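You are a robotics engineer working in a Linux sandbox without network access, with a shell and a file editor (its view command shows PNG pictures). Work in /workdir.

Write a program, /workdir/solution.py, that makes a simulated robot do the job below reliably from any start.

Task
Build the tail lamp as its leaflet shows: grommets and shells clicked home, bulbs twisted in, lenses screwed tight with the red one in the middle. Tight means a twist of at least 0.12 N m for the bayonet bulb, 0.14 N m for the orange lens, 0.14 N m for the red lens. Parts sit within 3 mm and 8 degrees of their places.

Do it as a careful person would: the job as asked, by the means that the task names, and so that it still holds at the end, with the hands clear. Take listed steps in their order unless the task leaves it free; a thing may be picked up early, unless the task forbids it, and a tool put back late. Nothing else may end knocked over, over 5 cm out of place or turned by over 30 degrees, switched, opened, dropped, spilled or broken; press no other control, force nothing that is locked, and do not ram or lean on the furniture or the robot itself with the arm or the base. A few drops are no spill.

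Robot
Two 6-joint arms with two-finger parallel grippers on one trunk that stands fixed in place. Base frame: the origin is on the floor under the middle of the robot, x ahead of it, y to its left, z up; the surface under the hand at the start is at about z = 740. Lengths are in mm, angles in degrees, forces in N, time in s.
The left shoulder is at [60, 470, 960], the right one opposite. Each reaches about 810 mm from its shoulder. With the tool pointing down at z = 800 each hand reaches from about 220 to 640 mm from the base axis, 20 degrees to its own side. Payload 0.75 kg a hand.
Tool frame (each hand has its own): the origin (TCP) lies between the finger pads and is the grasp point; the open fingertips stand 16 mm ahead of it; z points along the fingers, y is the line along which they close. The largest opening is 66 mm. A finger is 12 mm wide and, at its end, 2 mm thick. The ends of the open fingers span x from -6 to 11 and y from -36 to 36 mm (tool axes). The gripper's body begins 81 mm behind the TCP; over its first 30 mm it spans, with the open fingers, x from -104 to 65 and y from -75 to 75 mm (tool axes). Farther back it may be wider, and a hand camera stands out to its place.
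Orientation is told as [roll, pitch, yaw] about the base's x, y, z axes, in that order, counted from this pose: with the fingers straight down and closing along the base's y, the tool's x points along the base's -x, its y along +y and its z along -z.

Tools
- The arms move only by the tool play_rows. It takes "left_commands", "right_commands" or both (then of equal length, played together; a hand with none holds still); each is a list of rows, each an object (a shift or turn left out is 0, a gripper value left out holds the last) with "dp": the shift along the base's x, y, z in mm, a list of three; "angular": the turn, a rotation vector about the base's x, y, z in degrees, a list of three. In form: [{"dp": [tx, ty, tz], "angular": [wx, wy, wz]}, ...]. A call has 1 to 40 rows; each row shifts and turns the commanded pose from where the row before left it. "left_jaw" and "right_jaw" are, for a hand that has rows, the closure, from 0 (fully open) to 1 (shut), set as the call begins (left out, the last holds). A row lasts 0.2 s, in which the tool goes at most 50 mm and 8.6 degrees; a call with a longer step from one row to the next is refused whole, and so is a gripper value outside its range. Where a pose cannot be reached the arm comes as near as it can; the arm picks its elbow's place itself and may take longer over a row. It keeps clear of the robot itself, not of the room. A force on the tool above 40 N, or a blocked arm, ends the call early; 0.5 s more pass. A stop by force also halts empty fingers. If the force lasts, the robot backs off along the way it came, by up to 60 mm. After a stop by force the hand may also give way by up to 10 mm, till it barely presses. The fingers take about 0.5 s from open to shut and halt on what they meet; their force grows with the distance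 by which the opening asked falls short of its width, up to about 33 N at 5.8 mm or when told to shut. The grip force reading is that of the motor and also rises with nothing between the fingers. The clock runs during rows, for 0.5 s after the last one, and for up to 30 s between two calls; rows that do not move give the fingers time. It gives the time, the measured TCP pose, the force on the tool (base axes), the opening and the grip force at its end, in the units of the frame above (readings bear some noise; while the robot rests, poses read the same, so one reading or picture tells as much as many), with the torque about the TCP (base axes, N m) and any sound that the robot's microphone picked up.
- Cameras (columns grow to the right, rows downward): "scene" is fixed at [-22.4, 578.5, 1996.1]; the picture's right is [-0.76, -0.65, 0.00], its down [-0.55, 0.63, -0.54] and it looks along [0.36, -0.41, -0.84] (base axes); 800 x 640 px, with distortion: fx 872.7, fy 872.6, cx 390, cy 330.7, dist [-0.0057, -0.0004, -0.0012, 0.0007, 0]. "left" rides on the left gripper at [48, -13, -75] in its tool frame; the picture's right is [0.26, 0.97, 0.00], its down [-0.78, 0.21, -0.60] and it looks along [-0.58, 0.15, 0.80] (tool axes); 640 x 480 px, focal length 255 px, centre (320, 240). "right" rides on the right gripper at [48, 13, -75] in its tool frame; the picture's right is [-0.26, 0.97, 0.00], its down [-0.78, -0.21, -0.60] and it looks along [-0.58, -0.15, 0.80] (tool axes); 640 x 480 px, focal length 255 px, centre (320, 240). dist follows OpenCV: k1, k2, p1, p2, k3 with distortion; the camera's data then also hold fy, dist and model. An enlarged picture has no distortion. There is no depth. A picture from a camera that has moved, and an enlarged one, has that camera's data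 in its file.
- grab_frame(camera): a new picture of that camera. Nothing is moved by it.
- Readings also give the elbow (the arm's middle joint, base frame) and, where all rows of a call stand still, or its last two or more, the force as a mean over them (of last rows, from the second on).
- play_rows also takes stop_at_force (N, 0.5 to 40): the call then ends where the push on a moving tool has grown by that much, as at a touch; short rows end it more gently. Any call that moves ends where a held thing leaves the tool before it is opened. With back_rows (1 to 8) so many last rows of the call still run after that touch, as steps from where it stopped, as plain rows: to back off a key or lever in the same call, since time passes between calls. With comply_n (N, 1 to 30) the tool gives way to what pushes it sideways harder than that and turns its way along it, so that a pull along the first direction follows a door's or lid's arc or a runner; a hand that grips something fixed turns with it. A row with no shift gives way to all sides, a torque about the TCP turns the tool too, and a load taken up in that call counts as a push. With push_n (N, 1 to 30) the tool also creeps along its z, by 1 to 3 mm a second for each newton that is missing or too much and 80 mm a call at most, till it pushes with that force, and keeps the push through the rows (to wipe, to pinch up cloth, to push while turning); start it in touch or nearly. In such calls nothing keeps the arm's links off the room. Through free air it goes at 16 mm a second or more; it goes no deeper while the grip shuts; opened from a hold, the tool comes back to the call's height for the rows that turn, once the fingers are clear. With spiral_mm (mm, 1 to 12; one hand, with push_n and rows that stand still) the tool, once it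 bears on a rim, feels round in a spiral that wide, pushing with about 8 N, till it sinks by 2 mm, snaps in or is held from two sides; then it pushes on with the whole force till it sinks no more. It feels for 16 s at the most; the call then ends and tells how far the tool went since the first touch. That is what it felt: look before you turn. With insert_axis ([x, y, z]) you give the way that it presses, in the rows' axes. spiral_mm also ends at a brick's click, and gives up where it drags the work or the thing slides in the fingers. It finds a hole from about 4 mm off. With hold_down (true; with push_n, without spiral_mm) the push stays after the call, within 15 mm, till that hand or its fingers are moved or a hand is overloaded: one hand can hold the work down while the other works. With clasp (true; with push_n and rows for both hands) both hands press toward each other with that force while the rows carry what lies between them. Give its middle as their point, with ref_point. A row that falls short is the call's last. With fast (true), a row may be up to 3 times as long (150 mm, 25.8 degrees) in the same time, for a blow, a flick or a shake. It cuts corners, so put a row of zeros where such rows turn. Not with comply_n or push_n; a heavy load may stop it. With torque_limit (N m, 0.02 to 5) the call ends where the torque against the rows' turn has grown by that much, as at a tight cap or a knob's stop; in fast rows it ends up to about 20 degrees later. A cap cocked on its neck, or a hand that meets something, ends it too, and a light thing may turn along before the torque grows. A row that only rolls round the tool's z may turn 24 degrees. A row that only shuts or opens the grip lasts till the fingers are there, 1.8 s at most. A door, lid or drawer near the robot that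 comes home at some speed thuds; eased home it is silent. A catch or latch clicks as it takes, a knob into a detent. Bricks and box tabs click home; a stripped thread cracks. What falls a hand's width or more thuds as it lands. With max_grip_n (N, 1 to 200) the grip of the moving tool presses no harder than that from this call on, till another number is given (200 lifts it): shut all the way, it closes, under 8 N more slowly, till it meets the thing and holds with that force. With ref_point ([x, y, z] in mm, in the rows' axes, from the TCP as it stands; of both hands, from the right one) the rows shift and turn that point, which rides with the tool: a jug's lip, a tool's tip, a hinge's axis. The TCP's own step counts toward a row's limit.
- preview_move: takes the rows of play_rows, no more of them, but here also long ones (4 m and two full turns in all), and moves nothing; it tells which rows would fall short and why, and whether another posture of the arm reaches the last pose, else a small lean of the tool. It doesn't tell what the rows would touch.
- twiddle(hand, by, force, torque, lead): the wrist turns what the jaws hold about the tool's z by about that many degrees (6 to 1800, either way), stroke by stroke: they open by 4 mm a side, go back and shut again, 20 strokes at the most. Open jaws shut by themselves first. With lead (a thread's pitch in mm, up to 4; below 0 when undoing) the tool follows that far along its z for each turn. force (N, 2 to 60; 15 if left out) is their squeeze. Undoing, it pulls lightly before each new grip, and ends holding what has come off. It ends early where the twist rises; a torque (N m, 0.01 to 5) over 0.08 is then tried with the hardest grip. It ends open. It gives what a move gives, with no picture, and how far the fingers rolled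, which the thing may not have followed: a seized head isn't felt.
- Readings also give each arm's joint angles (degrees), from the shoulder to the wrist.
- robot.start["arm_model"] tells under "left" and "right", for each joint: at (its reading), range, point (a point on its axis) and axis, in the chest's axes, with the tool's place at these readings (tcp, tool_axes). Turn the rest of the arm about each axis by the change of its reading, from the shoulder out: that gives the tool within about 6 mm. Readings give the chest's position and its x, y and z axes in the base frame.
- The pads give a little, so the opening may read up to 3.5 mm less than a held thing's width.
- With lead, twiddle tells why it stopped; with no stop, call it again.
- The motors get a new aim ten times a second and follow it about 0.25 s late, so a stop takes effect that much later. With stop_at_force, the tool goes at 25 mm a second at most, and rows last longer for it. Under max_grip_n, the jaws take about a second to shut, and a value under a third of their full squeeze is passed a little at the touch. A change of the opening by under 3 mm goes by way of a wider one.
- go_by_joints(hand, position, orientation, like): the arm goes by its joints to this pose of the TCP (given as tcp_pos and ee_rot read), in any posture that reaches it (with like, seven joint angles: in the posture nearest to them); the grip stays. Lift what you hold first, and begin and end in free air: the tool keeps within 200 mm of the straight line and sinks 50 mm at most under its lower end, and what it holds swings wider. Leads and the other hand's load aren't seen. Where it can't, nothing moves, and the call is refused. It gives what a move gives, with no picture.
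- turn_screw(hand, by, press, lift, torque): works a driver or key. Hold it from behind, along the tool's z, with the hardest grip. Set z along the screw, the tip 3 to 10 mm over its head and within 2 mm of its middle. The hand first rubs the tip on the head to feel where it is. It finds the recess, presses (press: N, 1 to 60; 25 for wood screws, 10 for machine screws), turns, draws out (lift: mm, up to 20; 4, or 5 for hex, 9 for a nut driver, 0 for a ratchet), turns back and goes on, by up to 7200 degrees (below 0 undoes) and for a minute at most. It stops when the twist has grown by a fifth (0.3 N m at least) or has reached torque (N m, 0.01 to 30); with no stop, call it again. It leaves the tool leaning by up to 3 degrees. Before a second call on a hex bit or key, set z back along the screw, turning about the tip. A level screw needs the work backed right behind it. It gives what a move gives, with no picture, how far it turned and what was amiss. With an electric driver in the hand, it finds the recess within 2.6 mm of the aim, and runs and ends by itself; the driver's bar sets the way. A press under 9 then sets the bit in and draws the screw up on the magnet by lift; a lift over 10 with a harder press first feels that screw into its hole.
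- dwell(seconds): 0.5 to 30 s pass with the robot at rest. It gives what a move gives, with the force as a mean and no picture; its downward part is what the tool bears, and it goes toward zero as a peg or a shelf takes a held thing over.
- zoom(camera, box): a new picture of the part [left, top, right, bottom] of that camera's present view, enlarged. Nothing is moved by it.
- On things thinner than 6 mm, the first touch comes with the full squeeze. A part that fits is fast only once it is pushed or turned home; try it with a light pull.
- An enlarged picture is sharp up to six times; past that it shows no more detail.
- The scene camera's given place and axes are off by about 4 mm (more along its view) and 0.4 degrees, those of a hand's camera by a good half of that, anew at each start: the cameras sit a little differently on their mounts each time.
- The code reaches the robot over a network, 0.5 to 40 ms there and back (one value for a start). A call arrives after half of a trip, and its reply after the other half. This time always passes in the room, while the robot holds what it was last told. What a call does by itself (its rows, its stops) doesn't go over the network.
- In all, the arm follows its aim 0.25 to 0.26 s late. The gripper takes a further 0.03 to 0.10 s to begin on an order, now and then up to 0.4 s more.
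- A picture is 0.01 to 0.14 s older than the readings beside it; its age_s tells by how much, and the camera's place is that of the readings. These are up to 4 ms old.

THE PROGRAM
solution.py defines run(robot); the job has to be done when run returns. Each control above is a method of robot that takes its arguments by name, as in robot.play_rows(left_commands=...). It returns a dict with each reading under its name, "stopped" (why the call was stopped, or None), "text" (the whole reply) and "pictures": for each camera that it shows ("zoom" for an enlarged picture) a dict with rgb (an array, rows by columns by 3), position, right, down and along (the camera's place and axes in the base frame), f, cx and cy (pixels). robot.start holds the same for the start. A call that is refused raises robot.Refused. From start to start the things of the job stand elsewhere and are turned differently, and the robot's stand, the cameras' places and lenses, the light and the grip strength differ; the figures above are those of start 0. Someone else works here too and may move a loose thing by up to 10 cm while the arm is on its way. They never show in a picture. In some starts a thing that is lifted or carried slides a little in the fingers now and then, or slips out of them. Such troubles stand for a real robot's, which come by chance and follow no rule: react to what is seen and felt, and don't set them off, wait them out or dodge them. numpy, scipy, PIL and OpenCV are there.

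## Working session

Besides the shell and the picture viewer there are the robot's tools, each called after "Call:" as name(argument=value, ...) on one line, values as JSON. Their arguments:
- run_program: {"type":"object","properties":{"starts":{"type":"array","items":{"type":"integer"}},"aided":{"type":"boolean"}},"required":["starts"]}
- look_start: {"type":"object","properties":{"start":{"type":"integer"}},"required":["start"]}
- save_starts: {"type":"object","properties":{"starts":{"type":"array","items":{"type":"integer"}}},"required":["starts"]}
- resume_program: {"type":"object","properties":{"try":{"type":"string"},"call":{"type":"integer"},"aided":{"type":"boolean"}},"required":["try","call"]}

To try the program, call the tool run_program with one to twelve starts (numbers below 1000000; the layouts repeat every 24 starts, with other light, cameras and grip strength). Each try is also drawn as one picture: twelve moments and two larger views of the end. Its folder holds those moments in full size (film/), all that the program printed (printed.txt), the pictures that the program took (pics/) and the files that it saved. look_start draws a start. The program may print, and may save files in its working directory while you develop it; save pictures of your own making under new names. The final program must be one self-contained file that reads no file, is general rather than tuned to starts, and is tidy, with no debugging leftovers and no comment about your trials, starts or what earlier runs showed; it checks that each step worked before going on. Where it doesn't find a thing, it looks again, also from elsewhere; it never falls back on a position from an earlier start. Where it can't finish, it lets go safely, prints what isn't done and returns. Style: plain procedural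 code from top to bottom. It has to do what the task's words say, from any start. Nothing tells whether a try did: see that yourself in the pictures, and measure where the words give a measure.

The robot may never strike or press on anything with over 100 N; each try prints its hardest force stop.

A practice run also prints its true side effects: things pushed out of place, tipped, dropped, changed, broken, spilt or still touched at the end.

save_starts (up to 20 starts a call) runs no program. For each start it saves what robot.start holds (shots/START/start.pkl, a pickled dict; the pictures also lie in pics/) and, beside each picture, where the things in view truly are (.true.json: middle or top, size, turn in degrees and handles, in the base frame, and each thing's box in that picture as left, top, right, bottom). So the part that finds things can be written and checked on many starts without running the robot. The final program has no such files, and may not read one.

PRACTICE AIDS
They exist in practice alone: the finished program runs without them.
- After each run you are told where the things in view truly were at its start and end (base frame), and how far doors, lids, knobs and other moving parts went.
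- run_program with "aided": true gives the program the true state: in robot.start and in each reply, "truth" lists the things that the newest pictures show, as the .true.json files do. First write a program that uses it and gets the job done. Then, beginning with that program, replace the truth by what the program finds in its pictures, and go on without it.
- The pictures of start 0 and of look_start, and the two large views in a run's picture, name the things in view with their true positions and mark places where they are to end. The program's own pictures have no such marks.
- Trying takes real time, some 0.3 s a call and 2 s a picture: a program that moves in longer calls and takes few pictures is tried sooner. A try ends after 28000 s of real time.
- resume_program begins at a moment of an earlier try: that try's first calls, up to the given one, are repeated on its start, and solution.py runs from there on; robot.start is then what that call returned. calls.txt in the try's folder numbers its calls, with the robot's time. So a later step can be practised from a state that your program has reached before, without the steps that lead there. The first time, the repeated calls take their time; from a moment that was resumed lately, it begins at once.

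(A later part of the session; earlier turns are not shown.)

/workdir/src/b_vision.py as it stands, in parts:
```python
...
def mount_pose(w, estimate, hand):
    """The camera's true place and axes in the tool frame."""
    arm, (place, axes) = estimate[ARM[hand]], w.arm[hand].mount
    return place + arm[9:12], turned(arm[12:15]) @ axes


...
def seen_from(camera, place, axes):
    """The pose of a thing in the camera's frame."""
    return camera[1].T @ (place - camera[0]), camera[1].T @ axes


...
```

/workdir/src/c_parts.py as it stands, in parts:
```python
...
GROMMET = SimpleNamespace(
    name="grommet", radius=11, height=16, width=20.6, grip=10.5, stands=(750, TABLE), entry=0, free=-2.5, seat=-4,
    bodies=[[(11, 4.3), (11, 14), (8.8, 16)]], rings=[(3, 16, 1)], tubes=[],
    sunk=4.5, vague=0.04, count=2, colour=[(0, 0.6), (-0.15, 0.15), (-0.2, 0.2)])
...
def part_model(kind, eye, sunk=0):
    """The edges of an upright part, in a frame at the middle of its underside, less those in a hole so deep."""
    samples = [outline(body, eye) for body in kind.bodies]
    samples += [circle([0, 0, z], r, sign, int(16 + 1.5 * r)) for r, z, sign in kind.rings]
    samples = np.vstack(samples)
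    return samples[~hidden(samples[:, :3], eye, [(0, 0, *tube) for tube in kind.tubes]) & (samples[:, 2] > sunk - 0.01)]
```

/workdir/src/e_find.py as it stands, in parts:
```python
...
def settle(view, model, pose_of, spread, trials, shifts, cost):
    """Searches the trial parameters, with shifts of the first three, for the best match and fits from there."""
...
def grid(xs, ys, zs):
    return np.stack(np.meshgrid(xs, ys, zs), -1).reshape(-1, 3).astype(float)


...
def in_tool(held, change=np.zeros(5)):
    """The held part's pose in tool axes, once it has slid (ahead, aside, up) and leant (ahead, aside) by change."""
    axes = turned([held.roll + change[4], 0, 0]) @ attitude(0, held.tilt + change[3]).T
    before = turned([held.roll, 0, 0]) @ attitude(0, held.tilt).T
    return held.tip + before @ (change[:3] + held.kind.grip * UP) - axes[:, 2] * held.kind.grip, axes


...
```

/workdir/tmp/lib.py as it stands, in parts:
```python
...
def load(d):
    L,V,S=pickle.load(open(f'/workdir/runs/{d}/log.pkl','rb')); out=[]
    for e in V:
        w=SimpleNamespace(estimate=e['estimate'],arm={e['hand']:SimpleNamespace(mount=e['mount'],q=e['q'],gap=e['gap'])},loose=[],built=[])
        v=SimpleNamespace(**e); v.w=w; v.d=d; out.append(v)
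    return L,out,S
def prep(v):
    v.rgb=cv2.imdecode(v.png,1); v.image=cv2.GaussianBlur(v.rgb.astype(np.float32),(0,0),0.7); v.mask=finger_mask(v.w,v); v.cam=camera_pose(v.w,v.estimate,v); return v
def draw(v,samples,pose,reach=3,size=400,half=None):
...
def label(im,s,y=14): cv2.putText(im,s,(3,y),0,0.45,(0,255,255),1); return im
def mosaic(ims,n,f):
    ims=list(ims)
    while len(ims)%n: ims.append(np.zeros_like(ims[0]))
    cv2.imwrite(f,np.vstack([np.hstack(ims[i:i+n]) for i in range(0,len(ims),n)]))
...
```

View /workdir/tmp/v46.png

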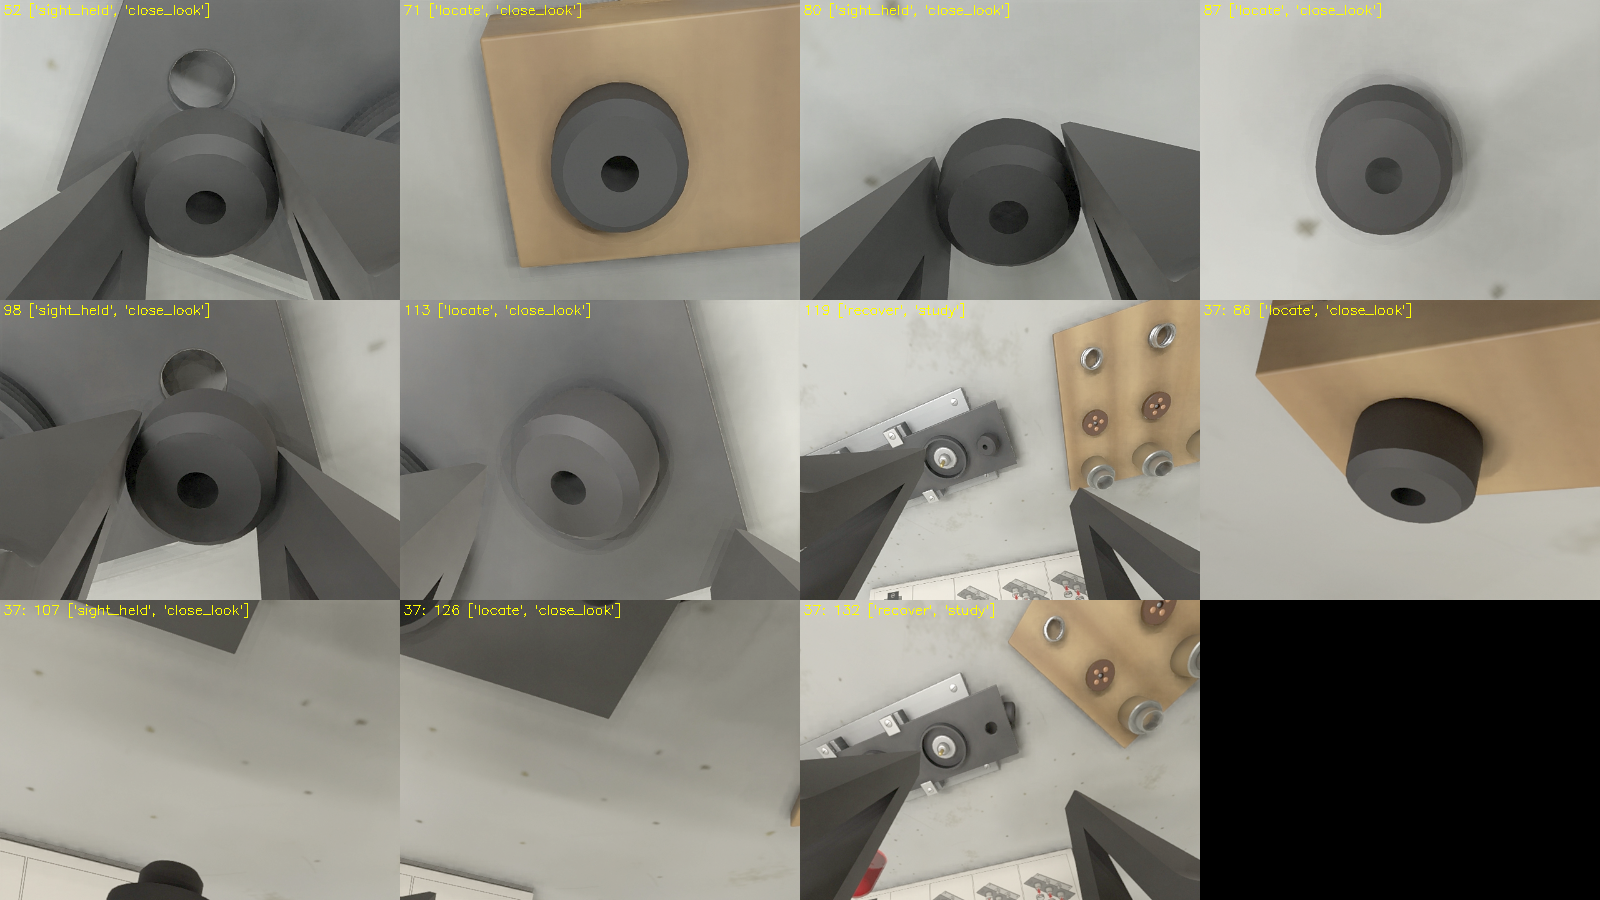

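```bash
cd /workdir; ls runs/030_start37; sed -n '88,96p' runs/030_start37/calls.txt | cut -c1-400; python3 - <<'E'
import pickle,numpy as np
L=pickle.load(open('/workdir/runs/030_start37/log.pkl','rb'))[0]
print(L[92][3].keys())
s=pickle.load(open('/workdir/shots/0/start.pkl','rb'))
print([j['range'] for j in s['arm_model']['left']['joints']] if 'joints' in s['arm_model']['left'] else s['arm_model']['left'])
import glob
for hand in ('left','right'):
    Q=[]
    for f in glob.glob('/workdir/runs/0[23][07]_*/log.pkl'):
        if '020' in f: continue
        Q+=[r[hand+'_joint angles'] for n,name,kw,r in pickle.load(open(f,'rb'))[0][4:] if hand+'_joint angles' in r]
    Q=np.array(Q); print(hand,Q.min(0),Q.max(0),np.sort(Q[:,1])[-40::4], Q[Q[:,0]>64][:,1].max())
E
grep -h "seated?" runs/030_start25/notes.txt runs/030_start35/notes.txt | awk '{ if ($0 ~ /spring|reflector/) print}' | cut -c1-120; sed -n '/STEP 0/,/STEP 1/p' runs/030_start25/notes.txt | cut -c1-140; python3 tmp/stat1.py '030_*'
```

```text
calls.txt
film
film.png
log.pkl
notes.txt
pics
printed.txt
solution.py
88 151.8 s play_rows
89 152.8 s play_rows
90 153.8 s play_rows
91 154.8 s play_rows
92 155.7 s play_rows
93 156.7 s play_rows
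94 157.6 s play_rows
95 158.6 s play_rows
96 159.5 s play_rows
dict_keys(['stopped', 'time', 'left_tcp_pos', 'left_ee_rot', 'left_contact_force', 'left_moment', 'left_finger_gap', 'left_grasp_force', 'left_joint angles', 'left_elbow', 'right_tcp_pos', 'right_ee_rot', 'right_contact_force', 'right_moment', 'right_finger_gap', 'right_grasp_force', 'right_joint angles', 'right_elbow', "left joints allow a turn about the tool's z of", 'chest position', 'chest axes'])
{'at': [33.75, 4.27, 0.0, 80.55, -0.04, 96.09, 33.61], 'range': [[-175.0, 175.0], [-104.0, 70.0], [0.0, 0.0], [2.0, 178.0], [-175.0, 175.0], [-105.0, 126.0], [-175.0, 175.0]], 'point': [[60.0, 470.0, -48.1], [60.0, 470.0, 0.0], [60.0, 470.0, 0.0], [128.0, 424.6, 294.7], [293.6, 313.9, 312.8], [376.4, 258.6, 321.8], [375.0, 259.6, 217.1]], 'axis': [[0.0, 0.0, -1.0], [0.5555, 0.8315, 0.0], [0.0, 0.0, 0.0], [0.5555, 0.8315, 0.0], [-0.8281, 0.5533, -0.0902], [0.5555, 0.8315, 0.0007], [0.0129, -0.0095, 0.9999]], 'slides': [False, False, False, False, False, False, False], 'tcp': [373.9, 260.5, 122.1], 'tool_axes': [[-0.9999, 0.0015, 0.0121], [0.0016, 1.0, 0.0095], [-0.0121, 0.0095, -0.9999]]}
left [ -15.4  -28.     0.    24.   -73.6   18.5 -135. ] [ 73.8  67.9   0.  139.7  73.1  94.8 131.5] [64.8 64.9 65.2 65.3 65.7 65.9 66.4 67.8 67.8 67.9] 67.9
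right [ -12.2  -28.3    0.    21.2 -117.6   13.2 -157. ] [ 64.4  68.5   0.  146.6 119.7  97.1 150.1] [66.7 66.9 66.9 67.  67.  67.  67.1 67.2 67.4 67.7] 43.6
[150 213s] seated? spring [ 3.7 -3.2 -0.5] merit 1.28 TRUE [495.0, -57.0, 777.0] tilt 0
[203 309s] seated? spring [0.2 0.1 0.5] merit 1.77 TRUE [495.0, -57.0, 777.0] tilt 0
[228 342s] seated? spring [ 1.3  0.1 -1.1] merit 1.60 TRUE [495.0, 25.0, 777.0] tilt 0
[154 221s] seated? spring [ 1.3 -1.6 -0.7] merit 1.35 TRUE [495.0, -57.0, 777.0] tilt 0
[178 254s] seated? spring [ 0.5 -0.   1.4] merit 1.67 TRUE [496.0, 25.0, 777.0] tilt 0
[199 282s] seated? spring [0.6 0.1 0.9] merit 1.67 TRUE [495.0, 107.0, 777.0] tilt 0
[422 541s] seated? reflector [1.4 2.1 0.7] merit 1.08 TRUE [495.0, 107.0, 800.0] tilt 0
[475 646s] seated? reflector [ 0.2 -0.4  1. ] merit 1.47 TRUE [495.0, 107.0, 800.0] tilt 0
[497 677s] seated? reflector [-0.1 -0.2  0.4] merit 1.58 TRUE [495.0, 25.0, 800.0] tilt 0
[524 708s] seated? reflector [ 0.6 -0.6  0.3] merit 1.44 TRUE [495.0, -57.0, 800.0] tilt 0
[31 64s] ==== STEP 0 put_in grommet -136.0
[33 69s] locate grommet right tilt 2 2 [ 423.7 -409.3  750.5] [0.9 1.2 0.5] merit 1.89 
[38 74s] at part True [-0.6 -0.   0.8] 4.4
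[39 76s] shut 20.4 [0.9 0.5 1. ] -0.3
[42 82s] plate 0.95 tilt 2 q [39.2 51.1 56.3  1.1 69.4 -3.1]
[43 82s] held grommet near [-0.7  0.5 -1.1  0.  -0. ] 0.001 0.26 far [ 3.  -0.   3.7 -0.   0. ] -0.022 1.29
[47 87s]   sink [0.1 0.  6.4] 1.6 20.4
[48 88s]   sink [-0.2 -0.7  4.8] 3.5 20.4
[49 89s]   sink [-0.2 -1.   0.7] 2.2 20.4
[50 90s] HEARD snap
[50 90s]   sink [-0.1 -0.6  0.2] 4.1 20.4
[51 91s] HEARD pop
[53 92s] seated? grommet [0.6 0.  1.2] merit 1.66 
[60 99s] HEARD snap
[60 99s]   sink [-0.1  0.3  1.9] 0.4 0.0
[61 100s]   sink [0.6 0.9 1.6] 1.5 0.0
[62 101s]   sink [0.2 0.7 0.9] 5.2 0.0
[63 103s] ==== STEP 1 click_home grommet -136.0
Counter({('put_in', 'orange lens', 'steps'): 6, ('put_in', 'bulb', 'steps'): 6, ('put_in', 'grommet', 'steps'): 4, ('put_in', 'grommet', 'cases'): 4, ('put_in', 'reflector', 'steps'): 3, ('put_in', 'reflector', 'cases'): 2, ('put_in', 'orange lens', 'cases'): 1, ('put_in', 'bulb', 'cases'): 1})
seated grommet 30 xy max 8.4 z -1.2 1.2 merit [0.19 0.24 0.25 0.25] 1.58
seated spring 30 xy max 4.9 z -2.4 1.6 merit [1.28 1.35 1.38 1.39] 1.57
seated rivet disc 27 xy max 1.4 z -0.4 1.9 merit [1.63 1.64 1.66 1.66] 1.73
seated shell 27 xy max 0.7 z 0.7 2.6 merit [1.63 1.65 1.66 1.66] 1.71
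seated reflector 28 xy max 2.5 z 0.1 1.7 merit [1.08 1.17 1.23 1.23] 1.4449999999999998
seated bulb 27 xy max 1.9 z -1.0 2.6 merit [1.23 1.24 1.28 1.3 ] 1.38
seated orange lens 18 xy max 1.4 z -0.3 1.6 merit [1.65 1.87 1.9  1.91] 1.93
seated red lens 9 xy max 0.7 z -0.2 0.8 merit [1.92 1.92 1.92 1.92] 1.93
locate grommet 35 [1.72 1.85 1.85 1.85 1.85 1.86 1.86 1.86]
locate spring 57 [1.43 1.43 1.45 1.46 1.46 1.46 1.46 1.46]
locate rivet disc 27 [1.49 1.52 1.6  1.6  1.62 1.62 1.64 1.64]
locate shell 28 [0.18 1.43 1.46 1.47 1.52 1.53 1.54 1.56]
locate reflector 27 [1.01 1.12 1.12 1.17 1.32 1.34 1.35 1.4 ]
locate bulb 27 [1.18 1.24 1.27 1.37 1.38 1.4  1.4  1.4 ]
locate orange lens 19 [1.28 1.63 1.83 1.85 1.86 1.87 1.87 1.88]
locate red lens 10 [1.9  1.9  1.9  1.91 1.91 1.92 1.92 1.93]
shut grommet 35 [20.2 -1.  -7.6 -3.2] [21.3  2.9  1.9 30.8]
shut spring 29 [15.4 -1.  -1.4 -1.2] [16.8  1.4  1.   1.3]
shut rivet disc 27 [23.7 -1.2 -1.4 -1.3] [24.8  1.7  1.2  1.7]
shut shell 27 [29.4 -1.5 -1.9 -1.8] [30.7  2.7  1.   2.1]
shut reflector 28 [40.7 -2.  -1.6 -2.2] [55.5  1.8  1.5  1.4]
shut bulb 27 [16.8 -1.2 -1.3 -2.1] [17.8  1.9  1.7  1.3]
shut orange lens 19 [54.8 -1.6 -1.2 -1.8] [56.5  1.1  1.1  0.5]
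shut red lens 9 [55.3 -0.8 -1.8 -2.3] [55.9  1.7  1.7  4.2]
```

```bash
cd /workdir; cat > tmp/gr1.py <<'E'
from lib import *
import lib
G=SimpleNamespace(**vars(GROMMET)); G.rings=[(3,16,1),(8.8,16,0),(11,14,0)]; G.tubes=[(-1,10.8,4.3,13.9),(-1,8.6,13,15.9)]
data=[]
for d in sorted(glob.glob('/workdir/runs/027_*')+glob.glob('/workdir/runs/030_*')):
    d=os.path.basename(d); L,V,S=load(d); R={n:r for n,_,_,r in L}; K={n:k for n,_,k,_ in L}
    for v in V:
        if v.held and v.held[0]=='grommet' and 'sight_held' in v.caller:
            n=max(n for n in K if n<v.n and K[n].get('max_grip_n')==25)
            v.drift=[np.array(R[k][v.hand+'_tcp_pos'])-R[n][v.hand+'_tcp_pos'] for k in (n-1,n+1)]
            v.truth=None; data.append(v)
pickle.dump(data,open('grom.pkl','wb')); print(len(data))
E
cat > tmp/gr2.py <<'E'
from lib import *
G=SimpleNamespace(**vars(GROMMET)); G.rings=[(3,16,1),(8.8,16,0),(11,14,0)]; G.tubes=[(-1,10.8,4.3,13.9),(-1,8.6,13,15.9)]
ims=[]
for v in pickle.load(open('grom.pkl','rb')):
    prep(v); K=SimpleNamespace(**vars(G)); K.grip=11.5 if v.d<'030' else 10.5
    held=SimpleNamespace(kind=K,tip=v.held[1],tilt=v.held[2],roll=v.held[3]); mount=mount_pose(v.w,v.estimate,v.hand)
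    def pose_of(x):
        place,axes=seen_from(mount,*in_tool(held,x)); return place,axes*(1+x[5])
    model=lambda eye: part_model(K,eye)
    m,x=settle(v,model,pose_of,[0.8,0.4,2,4,2,0.01],[np.array([0,0,0,more,0,0]) for more in range(-28,29,4)],grid(np.arange(-6,6.1,0.5),[-.4,0,.4],np.arange(-8,5,0.7)),[0.01,0.02,0.01,0.003,0.003,1])
    big=np.linalg.norm(x[:3])>2.5 or abs(x[3])>7
    if big or len(sys.argv)>1: print(v.d[1:3],v.d[-2:],v.n,v.hand[0],'t%d'%held.tilt,x[:5].round(1),'%.3f %.2f'%(x[5],m),v.drift[0].round(1),v.drift[1].round(1))
    if big:
        pose=pose_of(x); v.rgb=(255*(v.rgb/255.)**0.75).astype(np.uint8); ims.append(label(draw(v,model(-pose[1].T@pose[0]),pose,size=300),'%s %d p%.0f'%(v.d[-2:],v.n,x[3])))
mosaic(ims[:20],5,'gr2.png')
E
cd tmp; python3 gr1.py; python3 gr2.py all
```

```text
68
27 24 72 r t2 [-0.4 -0.3  0.5 -1.8  0.4] 0.000 1.30 [ 0.3 -0.4  0. ] [ 0.6  0.8 22.5]
27 24 104 r t2 [-0.1 -0.4  0.2 -1.4  0.4] 0.000 1.38 [ 0.2 -0.2  0.1] [ 0.   0.9 21.7]
27 24 133 l t2 [ 0.1  0.4  0.7 -2.1 -0.5] 0.004 1.35 [ 0.8 -0.5 -0.5] [ 1.3  0.9 21.5]
27 26 63 r t2 [ 0.4 -0.3  0.5 -1.9  0.3] 0.001 1.23 [-0.7 -0.2  0. ] [ 0.1 -0.8 22.5]
27 26 96 r t5 [ 2.  -0.4  0.7 -1.5  0.7] -0.001 1.36 [-1.9 -0.2 -0.5] [ 0.2 -0.5 22.7]
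27 26 120 l t2 [ 0.9  0.3  0.8 -1.8 -1. ] 0.002 1.39 [-0.7  0.  -0.3] [ 2.2 -1.  24.7]
27 27 54 r t2 [-0.  -0.4  0.7 -2.8  1.4] 0.006 1.22 [ 0.3 -1.1  0.1] [ 0.6  0.6 23. ]
27 27 86 r t2 [ 0.6 -0.4  0.7 -1.6  0.5] -0.002 1.38 [-0.4 -0.5 -0.1] [-0.6  1.2 21.8]
27 27 109 l t2 [ 0.3  0.3  0.7 -1.6 -0.6] 0.003 1.41 [ 0.6  0.6 -0.3] [-0.2  0.8 21.8]
27 28 51 r t2 [-1.3 -0.3 -0.6 -1.8  0.4] 0.004 1.26 [-1.3 -0.4 -0.2] [-0.9  0.7 23.5]
27 28 89 r t2 [-0.7 -0.4  0.3 -1.8  0.6] 0.001 1.45 [-0.1  0.7  0. ] [-0.5  0.3 22.1]
27 28 113 l t2 [ 0.5  0.5  0.5 -1.6 -0.8] 0.005 1.35 [0.6 0.5 0.5] [ 1.   0.  20.7]
27 30 47 r t2 [ 0.3 -0.3  0.8 -2.4  0.4] 0.003 1.25 [-1.1  0.5 -0.1] [ 1.5  0.7 23.2]
27 30 76 r t5 [ 0.1 -0.4  1.  -2.1  0.7] -0.000 1.47 [ 0.1 -1.   0. ] [ 1.4  0.3 22.4]
27 30 100 l t2 [ 1.3  0.4  0.8 -1.8 -0.6] 0.002 1.30 [-0.5  0.   0.2] [-0.5  1.7 20.4]
27 31 51 r t2 [ 0.3 -0.3  0.5 -2.5  1.4] -0.004 1.13 [-0.4 -0.5  0.4] [ 2.5  2.1 24.7]
27 31 81 r t2 [ 0.8 -0.3 -0.3 -1.   0.5] -0.006 1.41 [-0.7  0.1  0.4] [ 2.1  3.1 24.6]
27 31 105 l t2 [ 2.5  0.4  3.3 -1.1 -0.6] 0.001 1.34 [-1.7  1.2 -1.6] [ 0.5  0.6 21. ]
27 32 44 r t2 [ 2.1 -0.3  0.7 -3.2  0. ] -0.001 1.33 [-0.1 -0.5 -0.1] [ 1.6  1.6 22.2]
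27 32 79 r t2 [-0.1 -0.2  1.2 -1.3  0.9] -0.007 1.41 [0.3 0.5 0.2] [ 1.7  1.7 22.2]
27 32 103 l t2 [ 0.5  0.4  1.3 -1.8 -0.9] 0.001 1.40 [-0.1  0.   0. ] [-0.3  0.7 21.5]
27 33 48 r t2 [ 0.  -0.5  1.1 -2.6  0.4] 0.005 1.19 [0.6 0.1 0.3] [ 1.3  0.9 23.5]
27 33 86 r t5 [ 0.4 -0.3  0.6 -2.1  0.5] 0.002 1.44 [-0.3  0.  -0.3] [ 1.  -0.4 23.8]
27 33 114 l t2 [ 1.3  0.4  2.1 -1.9  0. ] 0.002 1.37 [-0.8  1.7 -0.7] [ 0.6 -0.1 22.1]
27 39 48 r t2 [ 0.8 -0.4  1.  -2.1  0.8] 0.003 1.18 [-0.3  0.   0.1] [ 1.2  0.4 21.8]
27 39 84 r t2 [ 0.  -0.4  0.6 -1.3  0.5] -0.001 1.40 [-0.8 -0.1  0.3] [ 1.6  0.5 21.5]
27 39 106 l t2 [-0.5  0.4  1.9 -1.5 -0.3] 0.001 1.35 [ 0.1  0.  -0.3] [ 0.2  0.6 20. ]
27 43 49 r t2 [-1.5 -0.2  1.5 -1.9  0.5] -0.001 1.32 [0.3 0.1 0. ] [ 0.2  0.7 22.9]
27 43 80 r t2 [-0.6 -0.3  0.4 -1.2  0.9] 0.001 1.41 [-0.3  0.   0.1] [ 0.3  0.  22.1]
27 43 105 l t2 [ 0.5  0.3  1.8 -1.3 -0.8] -0.002 1.35 [-0.2  0.2 -0.3] [-0.7  0.8 19.5]
27 47 54 r t2 [ 1.1 -0.4  0.5 -2.5  0.8] 0.004 1.23 [-0.7 -0.3  0.2] [ 2.   0.3 22.6]
27 47 85 r t2 [ 0.3 -0.4  0.5 -1.8  0.6] 0.002 1.33 [-1.  -1.1  0.1] [ 2.  -0.2 23.1]
27 47 112 l t2 [-0.3  0.3  1.6 -2.2 -2. ] 0.004 1.39 [-0.4 -0.3 -0.1] [-0.3  0.3 23.4]
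30 25 43 r t2 [ 4.5 -0.4  0.9 -1.3  0.3] 0.005 1.31 [-1.4 -0.6 -0.2] [ 0.7  0.6 23.3]
30 25 77 r t2 [ 1.5 -0.4  2.   0.4 -2.9] -0.000 1.46 [-0.8 -0.8 -0.1] [ 0.9 -0.7 22.4]
30 25 104 l t2 [ 0.3  0.4  1.4 -0.8 -0.2] 0.002 1.36 [-0.8  0.  -0.3] [-1.1  1.3 19.7]
30 29 52 r t2 [ 0.1 -0.3  1.  -2.2  0.1] -0.000 1.31 [ 0.6 -0.2 -0.3] [ 1.   0.8 20.4]
30 29 88 r t2 [ 1.5 -0.4  0.7 -2.   0.4] -0.001 1.39 [-0.1 -0.2 -0.2] [ 0.6  1.5 21.7]
30 29 114 l t2 [-1.   0.2  1.1 -1.3 -0.6] -0.002 1.34 [-0.6  0.3  0.9] [-0.8  0.  21.3]
30 34 48 r t2 [ 2.6 -0.2  1.5  0.3  0.1] -0.003 1.26 [-0.1  0.2 -0.2] [ 0.8  0.3 21.7]
30 34 84 r t2 [ 0.6 -0.4  0.7 -1.9  1.4] 0.004 1.37 [-0.7 -0.4 -0.3] [ 0.4 -0.3 21.2]
30 34 110 l t2 [ 2.1  0.4  1.2 -1.6 -0. ] 0.009 1.33 [ 1.   1.3 -0.1] [-0.4  0.9 21.5]
30 35 50 r t2 [ 1.3 -0.2  1.  -1.4 -0. ] -0.004 1.30 [-0.6 -0.3 -0.1] [ 0.7  0.1 22.8]
30 35 84 r t2 [ 3.3 -0.4 -0.  -0.8  0.6] 0.002 1.40 [-1.6 -1.2 -0.3] [ 2.1  0.4 22. ]
30 35 108 l t2 [-0.6  0.5  1.6 -2.  -0.5] 0.005 1.34 [-0.1 -1.4 -0.8] [-0.3  0.8 19.2]
30 36 53 r t2 [ 0.6 -0.4  2.3 -2.8 -1.3] -0.001 1.41 [-0.3 -0.3  0. ] [ 0.6  0.9 21.5]
30 36 88 r t2 [ 1.6 -0.5  1.2 -1.4 -0.6] -0.001 1.47 [-0.2 -0.6 -0.8] [ 0.6 -0.2 22.1]
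30 36 110 l t2 [ 0.7  0.2  0.9 -2.  -0.5] -0.003 1.36 [-0.8  1.4  0.3] [-0.8  0.2 21.3]
30 37 57 r t2 [ 0.5 -0.3  0.4 -1.9  0. ] 0.001 1.32 [0.4 0.  0.1] [ 2.5  2.  23.5]
30 37 107 l t47 [-2.   0.4 -8.  28.2  0. ] -0.000 0.09 [ -2.2   7.3 -26.6] [ 4.1 -1.2 48.5]
30 38 52 r t2 [ 0.3 -0.2  1.8 -1.9  0.6] -0.004 1.25 [0.1 0.  0.1] [ 2.4  0.  21.7]
30 38 83 r t5 [ 1.7 -0.4  1.  -2.1  0.9] -0.001 1.37 [-0.9 -0.2 -0.3] [ 1.8  1.2 20.7]
30 38 106 l t2 [ 0.3  0.4  1.6 -1.7 -0.8] 0.002 1.38 [0.4 0.  0.4] [-1.  -0.4 23.7]
30 40 49 r t2 [ 1.5 -0.4  0.7 -1.7 -1.1] 0.001 1.29 [-0.5 -0.5 -0.1] [ 2.6  0.9 23.4]
30 40 80 r t2 [-1.  -0.4  0.7 -2.3  0.2] -0.001 1.40 [ 0.7 -0.7 -0.2] [ 0.8  0.2 22.8]
30 40 105 l t2 [ 0.8  0.4  0.8 -1.9 -0.7] 0.006 1.38 [0.3 0.2 0. ] [-1.2  1.4 20.5]
30 41 47 r t2 [ 4.3 -0.3  1.8 -0.2 -2.3] -0.004 1.24 [-1.2 -1.6 -0.6] [ 0.5  0.4 21.8]
30 41 79 r t5 [ 0.4 -0.5  1.3 -0.7 -2.7] -0.000 1.40 [ 0.3 -0.4 -0.1] [ 0.8  0.7 21.9]
30 41 108 l t2 [-0.3  0.3  1.4 -1.2 -0.4] 0.003 1.36 [-1.6  0.3 -0.4] [ 1.3 -0.8 23.3]
30 42 53 r t2 [ 0.6 -0.4  0.3 -2.4  0.6] -0.001 1.35 [-0.3 -0.4  0. ] [ 1.7 -0.4 22.5]
30 42 88 r t2 [ 0.1 -0.3 -0.5 -1.8  0.7] -0.009 1.43 [-0.8  1.  -0.1] [ 1.5  0.3 22.2]
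30 42 115 l t2 [ 0.   0.4  1.9 -1.9 -0.3] 0.001 1.40 [-0.1  1.3  0.2] [-0.9  1.5 18.3]
30 44 63 r t2 [ 1.7 -0.4  1.7 -1.1 -2.6] -0.002 1.32 [-0.7  0.1 -0.1] [ 0.8  0.3 22.8]
30 44 104 r t2 [ 0.5 -0.3  2.3 -1.8  5. ] -0.003 1.33 [-0.2  0.3 -0.2] [ 2.5  0.6 23.4]
30 44 130 l t2 [-1.2  0.3  1.2 -1.7 -0.8] 0.003 1.39 [ 0.4 -0.1  0. ] [-0.6 -0.1 18.9]
30 46 52 r t2 [ 3.8 -0.3  0.  -1.3 -0.2] 0.003 1.32 [-0.3 -1.1 -0.1] [ 0.8  1.3 22.3]
30 46 80 r t2 [ 5.1 -0.3  1.  -1.2  0.3] -0.009 1.37 [-1.5 -1.1 -0.1] [-0.5  2.1 22.3]
30 46 98 l t2 [ 0.   0.2  1.  -1.4 -6.4] 0.003 1.34 [0.3 0.7 0.1] [ 0.6 -0.6 20.5]
```

View /workdir/tmp/gr2.png

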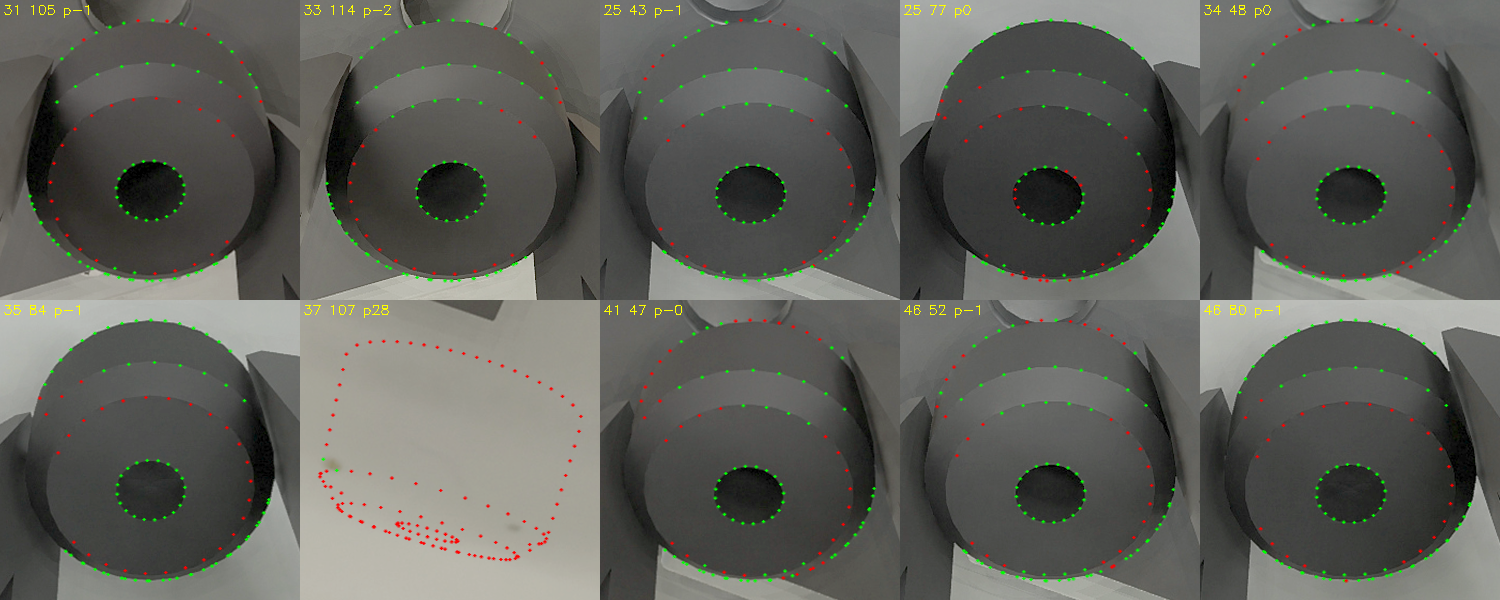

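```bash
cd /workdir && wc -l src/*.py && cat src/a_base.py
```

```text
  341 src/a_base.py
  314 src/b_vision.py
   83 src/c_parts.py
   97 src/d_plan.py
   59 src/dev.py
  196 src/e_find.py
  407 src/f_job.py
   15 src/x1.py
   28 src/x2.py
   67 src/x3.py
   21 src/x4.py
   25 src/x5.py
   36 src/x6.py
   29 src/x7.py
    1 src/xr.py
   11 src/xu.py
 1730 total
"""Builds the three-lamp tail light: grommets, springs, discs, shells, reflectors, bulbs, lenses.

Lengths are in mm and angles in degrees. The arms' readings are off by a few degrees, so the hand
cameras first calibrate each arm against the base plate; every pose below is then a true one.
"""
import re
from types import SimpleNamespace

import cv2
import numpy as np
from scipy.ndimage import map_coordinates
from scipy.spatial.transform import Rotation

HANDS = ("left", "right")
SIDE = {"left": -1.0, "right": 1.0}
UP = np.array([0.0, 0.0, 1.0])
DOWNWARD = np.diag([-1.0, 1.0, -1.0])
UPPER_ARM, FOREARM, HAND = np.array([59.55, 0.0, 300.0]), 300.0, 199.74
PAD = np.array([3.65, 0.0, 12.0])  # where the fingertips pinch, in tool axes
END = np.array([3.65, 0.0, 15.7])  # where they end
OPENING = 66.0
TABLE, PLATE_TOP = 740.0, 766.0

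# Each joint rests off its aim by SAG, give or take PLAY, and yields by 1 / STIFFNESS degrees per N m.
SAG = np.array([0, 1.23, 0.43, 0, 0.08, 0])
PLAY = np.array([0.13, 0.84, 0.35, 0.15, 0.17, 0.14])
STIFFNESS = np.array([5.0, 5.5, 5.0, 3.0, 3.0, 3.0])

# The estimate holds, per arm, six joint offsets, the shoulder's shift, the camera's shift and turn and
# the shoulder's droop; then the plate's place and yaw.
ARM = {"left": slice(0, 16), "right": slice(16, 32)}
PLATE = slice(32, 36)
ARM_SPREAD = [0.4, 0.4, 0.3, 1.5, 2.5, 2.5, 4, 4, 2, 1.8, 1.8, 1.8, 0.2, 0.2, 0.2, 0.2]
ARM_DRIFT = [0.01, 0.02, 0.02, 0.04, 0.04, 0.04, 0.2, 0.2, 0.2, 0, 0, 0, 0, 0, 0, 0]


class Trouble(Exception):
    """A step that could not be done."""


# ---------------------------------------------------------------- geometry

def rz(angle):
    c, s = np.cos(np.radians(angle)), np.sin(np.radians(angle))
    return np.array([[c, -s, 0], [s, c, 0], [0, 0, 1.0]])


def ry(angle):
    c, s = np.cos(np.radians(angle)), np.sin(np.radians(angle))
    return np.array([[c, 0, s], [0, 1.0, 0], [-s, 0, c]])


def turned(vector):
    return cv2.Rodrigues(np.radians(np.asarray(vector, float)))[0]


def turn_of(matrix):
    return Rotation.from_matrix(matrix).as_rotvec(degrees=True)


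def around(angle):
    return (angle + 180) % 360 - 180


def apart(a, b):
    """The level distance between two points."""
    return np.linalg.norm(a[:2] - b[:2])


def attitude(heading, tilt):
    """Tool axes with the fingers leaning towards the heading and closing level across it."""
    return rz(heading) @ ry(-tilt) @ DOWNWARD


def shoulder(hand):
    return np.array([60.0, -470.0 * SIDE[hand], 960.0])


def bearing(hand, point):
    d = point[:2] - shoulder(hand)[:2]
    return np.degrees(np.arctan2(d[1], d[0]))


def forward(hand, q):
    s = SIDE[hand]
    upper = rz(s * q[0]) @ ry(q[1])
    fore = upper @ ry(q[2])
    axes = fore @ rz(s * q[3]) @ ry(q[4]) @ rz(s * q[5])
    return shoulder(hand) + upper @ UPPER_ARM + fore[:, 2] * FOREARM + axes[:, 2] * HAND, axes


def inverse(hand, tcp, axes):
    s = SIDE[hand]
    wrist = tcp - axes[:, 2] * HAND - shoulder(hand)
    length = np.linalg.norm(UPPER_ARM)
    crank = np.arctan2(UPPER_ARM[0], UPPER_ARM[2])
    bend = np.arccos(np.clip((wrist @ wrist - length ** 2 - FOREARM ** 2) / (2 * length * FOREARM), -1, 1))
    lean = np.arctan2(np.hypot(wrist[0], wrist[1]), wrist[2]) - crank
    lean -= np.arctan2(FOREARM * np.sin(bend), length + FOREARM * np.cos(bend))
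    q1, q2, q3 = np.degrees([np.arctan2(wrist[1], wrist[0]), lean, bend + crank])
    m = (rz(q1) @ ry(q2 + q3)).T @ axes
    q4, q5, q6 = np.degrees([np.arctan2(m[1, 2], m[0, 2]), np.arccos(np.clip(m[2, 2], -1, 1)),
                             np.arctan2(m[2, 1], -m[2, 0])])
    return np.array([s * q1, q2, q3, s * q4, q5, s * q6])


def lever(q):
    """How much more than usual the arm's weight bears on the shoulder."""
    return np.sin(np.radians(q[1] + 11)) + np.sin(np.radians(q[1] + q[2])) - 1.7


def sag(q):
    return SAG + [0, 0.75 * lever(q), 0, 0, 0, 0]


def joint_error(estimate, hand, q):
    """By how much the joints truly stand off their readings q."""
    arm = estimate[ARM[hand]]
    error = arm[:6].copy()
    error[1] += arm[15] * lever(q)
    return error


def true_pose(estimate, hand, q):
    tcp, axes = forward(hand, q + joint_error(estimate, hand, q))
    return tcp + estimate[ARM[hand]][6:9], axes


def joints_for(w, hand, point, heading, tilt, tip=PAD):
    """The readings at which the tool's point tip truly is at point."""
    axes = attitude(heading, tilt)
    q = inverse(hand, point - axes @ tip - w.estimate[ARM[hand]][6:9], axes)
    return q - joint_error(w.estimate, hand, q)


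def tip_place(w, hand, tip=PAD, q=None):
    tcp, axes = true_pose(w.estimate, hand, w.arm[hand].q if q is None else q)
    return tcp + axes @ tip


def jacobian(function, x, step=1e-3):
    here = function(x)
    return np.array([(function(x + d) - here) / step for d in np.eye(len(x)) * step]).T


def on_plate(w, x, y, z):
    plate = w.estimate[PLATE]
    return plate[:3] + rz(plate[3]) @ [x, y, z]


# ---------------------------------------------------------------- moving

def read_pose(reply, hand):
    axes = Rotation.from_euler("xyz", reply[hand + "_ee_rot"], degrees=True).as_matrix() @ DOWNWARD
    return np.array(reply[hand + "_tcp_pos"], float), axes


def note(w, reply):
    """Takes over the readings and the sounds of a reply."""
    for hand in HANDS:
        arm = w.arm[hand]
        arm.pose = read_pose(reply, hand)
        arm.q = inverse(hand, *arm.pose)
        arm.gap = reply[hand + "_finger_gap"]
        arm.load = reply[hand + "_contact_force"][2]
        arm.twist = reply[hand + "_moment"][2]
    for sound in re.findall("snap|pop", str(reply.get("heard"))):
        w.snaps += sound == "snap"
        w.popped = max(w.popped + (1 if sound == "pop" else -1), 0)


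def new_world(robot):
    w = SimpleNamespace(robot=robot, arm={}, snaps=0, popped=0, loose=[], built=[], holders=[], working="left")
    w.estimate = np.r_[np.zeros(32), 500.0, 0.0, PLATE_TOP, 0.0]
    w.spread = np.diag(np.r_[ARM_SPREAD, ARM_SPREAD, 100, 100, 0.3, 10] ** 2)
    for hand in HANDS:
        tcp, axes = read_pose(robot.start, hand)
        camera = robot.start["pictures"][hand]
        w.arm[hand] = SimpleNamespace(aim=None, ahead=np.zeros(6), heading=0.0, tilt=0.0, held=None,
                                      f=camera["f"], centre=np.array([camera["cx"], camera["cy"]]),
                                      mount=(axes.T @ (camera["position"] - tcp), axes.T @ camera_axes(camera)))
    note(w, robot.start)
    return w


def aim_of(w, hand):
    return inverse(hand, *w.arm[hand].aim)


def take_aim(w, hand):
    """Sets the arm's aim outright to where it stands in free air; rows only tell changes of the aim."""
    arm = w.arm[hand]
    q = arm.q - sag(arm.q)
    arm.aim, arm.ahead = forward(hand, q), np.zeros(6)
    angles = Rotation.from_matrix(arm.aim[1] @ DOWNWARD).as_euler("xyz", degrees=True)
    try:
        note(w, w.robot.go_by_joints(hand=hand, position=arm.aim[0].tolist(), orientation=angles.tolist(),
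                                     like=np.insert(q, 2, 0).tolist()))
    except w.robot.Refused:
        pass


def send(w, hand, aims, **options):
    """Plays the rows that lead the aim through these joint angles."""
    arm = w.arm[hand]
    poses = [arm.aim]
    for q in aims:
        (place, axes), (goal, goal_axes) = poses[-1], forward(hand, q)
        turn = turn_of(goal_axes @ axes.T)
        count = 1 + int(max(np.linalg.norm(goal - place) / 48, np.linalg.norm(turn) / 8.3))
        poses += [(place + (goal - place) * k / count, turned(turn * k / count) @ axes) for k in range(1, count + 1)]
    for first in range(0, len(poses) - 1, 40):
        leg = poses[first:first + 41]
        rows = [{"dp": (b[0] - a[0]).tolist(), "angular": turn_of(b[1] @ a[1].T).tolist()} for a, b in zip(leg, leg[1:])]
        reply = w.robot.play_rows(**{hand + "_commands": rows}, **options)
        note(w, reply)
        arm.aim = leg[-1]
        if reply["stopped"]:
            axes = true_pose(w.estimate, hand, arm.q)[1]
            arm.aim = forward(hand, arm.q - sag(arm.q))
            arm.heading = bearing(hand, arm.pose[0]) + around(np.degrees(np.arctan2(-axes[0, 1], axes[1, 1]))
                                                              - bearing(hand, arm.pose[0]))
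            arm.tilt = np.degrees(np.arctan2(-axes[2, 0], -axes[2, 2]))
            raise Trouble(reply["stopped"])


def yielding(w, hand, force, tip=PAD):
    """By how much the joints' aims must lead for tip to bear down with this force."""
    slope = jacobian(lambda q: tip_place(w, hand, tip, q), w.arm[hand].q)
    return -force * np.degrees(slope[2]) / 1000 / STIFFNESS


def follow(w, hand, path, speed, lead=0, **options):
    """Leads the joints gently along a fine path, each aimed ahead by its play; speed is in mm a row."""
    arm = w.arm[hand]
    poses = [forward(hand, q) for q in path]
    cost = [max(np.linalg.norm(b[0] - a[0]) / speed, np.linalg.norm(turn_of(b[1] @ a[1].T)) / 5.5, abs(step).max() / 9)
            for a, b, step in zip(poses, poses[1:], np.diff(path, axis=0))]
    clock = np.r_[0, np.cumsum(np.array(cost) + 1e-6)]
    count = int(clock[-1]) + 5
    pace = np.minimum(np.minimum(np.arange(1, count + 1) / 3, np.arange(count, 0, -1) ** 1.5 / 8), 1)
    rows = np.array([np.interp(np.r_[0, np.cumsum(pace)] / pace.sum() * clock[-1], clock, q) for q in path.T]).T
    aims = []
    for q, step in zip(rows[1:], np.diff(rows, axis=0)):
        arm.ahead = np.where(abs(step) > 0.01, np.sign(step), arm.ahead)
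        aims.append(q - sag(q) + arm.ahead * PLAY + lead)
    send(w, hand, aims, **options)


def straight(w, hand, start, goal, tip):
    """The joint path that takes tip along a straight line between two (point, heading, tilt) poses."""
    poses = np.linspace(np.r_[tuple(start)], np.r_[tuple(goal)], 16)
    return np.array([joints_for(w, hand, pose[:3], *pose[3:], tip) for pose in poses])


def straight_from_here(w, hand, goal, tip):
    arm = w.arm[hand]
    path = straight(w, hand, (tip_place(w, hand, tip), arm.heading, arm.tilt), goal, tip)
    return path + np.outer(np.linspace(1, 0, len(path)), arm.q - path[0])


def within_reach(q):
    return q[1] < 68.5 and 33 < q[2] < 160 and 14 < q[4] < 118 and abs(q[3]) < 125 and abs(q[5]) < 165


def reaching(w, hand, point, heading, tilt, tip):
    """The pose, with as much more tilt as the arm needs to get there."""
    while tilt < 65 and joints_for(w, hand, point, heading, tilt, tip)[2] < 32:
        tilt += 1
    return point, heading, tilt


def glide(w, hand, point, tip=PAD, speed=8, lean=None, **options):
    """Moves the tool's point tip slowly straight to point, changing to the heading and tilt in lean."""
    arm = w.arm[hand]
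    goal = reaching(w, hand, point, *(lean or (arm.heading, arm.tilt)), tip)
    follow(w, hand, straight_from_here(w, hand, goal, tip), speed, **options)
    arm.heading, arm.tilt = goal[1:]


def carry(w, hand, point, heading, tilt, tip=PAD, level=865, **options):
    """Moves tip up to the level, across by the joints, and down to point."""
    arm, here = w.arm[hand], tip_place(w, hand, tip)
    lifted = reaching(w, hand, np.r_[here[:2], max(here[2], level)], arm.heading, arm.tilt, tip)
    above = reaching(w, hand, np.r_[point[:2], max(point[2], level)], heading, tilt, tip)
    up, down = straight_from_here(w, hand, lifted, tip), straight(w, hand, above, (point, heading, tilt), tip)
    across = np.linspace(up[-1], down[0], 32)
    for q in across[1:-1]:
        place = tip_place(w, hand, tip, q)
        q[1] -= np.degrees(max(level - place[2], 0) / np.linalg.norm((place - shoulder(hand))[:2]))
    follow(w, hand, np.vstack([up, across, down]), 28, **options)
    arm.heading, arm.tilt = heading, tilt


def nudge(w, hand, shift, tip=PAD):
    """Shifts tip a little with the shoulder and the wrist, which answer best to small steps."""
    arm = w.arm[hand]
    slope = jacobian(lambda q: tip_place(w, hand, tip, q), arm.q)
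    free = [1, 3, 4] if shift[2] else [3, 4]
    step = np.zeros(6)
    step[free] = np.linalg.solve(slope[:len(free), free], shift[:len(free)])
    ahead = np.where(abs(step) > 0.05, np.sign(step), arm.ahead)
    aim = aim_of(w, hand) + (ahead - arm.ahead) * PLAY * [0, 1, 0, 0.6, 0.6, 0]
    arm.ahead = ahead
    count = 1 + int(np.linalg.norm(shift) / 2)
    send(w, hand, aim + np.outer(np.arange(1, count + 1) / count, step))


def approach(w, hand, point, tip=PAD, within=0.6):
    """Lowers tip onto point in short steps, mending its side error on the way; fails if it bears on something."""
    arm = w.arm[hand]
    if tip_place(w, hand, tip)[2] > point[2] + 13:
        glide(w, hand, point + 8 * UP, tip)
    for step in range(14):
        error = point - tip_place(w, hand, tip)
        aside = np.linalg.norm(error[:2])
        if arm.load > 6 or aside > 15:
            return False
        if aside < within * (1 + step / 12) and error[2] > -1.2:
            break
        down = max(0.6 * error[2], -3.5) if error[2] < -1.2 and aside < 2 - error[2] / 2 else 0
        nudge(w, hand, np.r_[0.8 * error[:2] * (aside > within / 2), down], tip)
    return True


def push(w, hand, force, tip=PAD):
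    """Bears down on what tip touches by so many newtons more, without a side load."""
    send(w, hand, aim_of(w, hand) + np.outer([1 / 3, 2 / 3, 1], yielding(w, hand, force, tip)))


def jaw(hand, gap):
    return {hand + "_jaw": float(np.clip(1 - gap / OPENING, 0, 1))}


def slacken(w, hand, rows=1, **options):
    """Aims the shoulder at where it stands, so that it neither presses nor creeps."""
    arm, aim = w.arm[hand], aim_of(w, hand)
    aim[1], arm.ahead[1] = (arm.q - sag(arm.q))[1], 0
    send(w, hand, [aim] * rows, **options)
```

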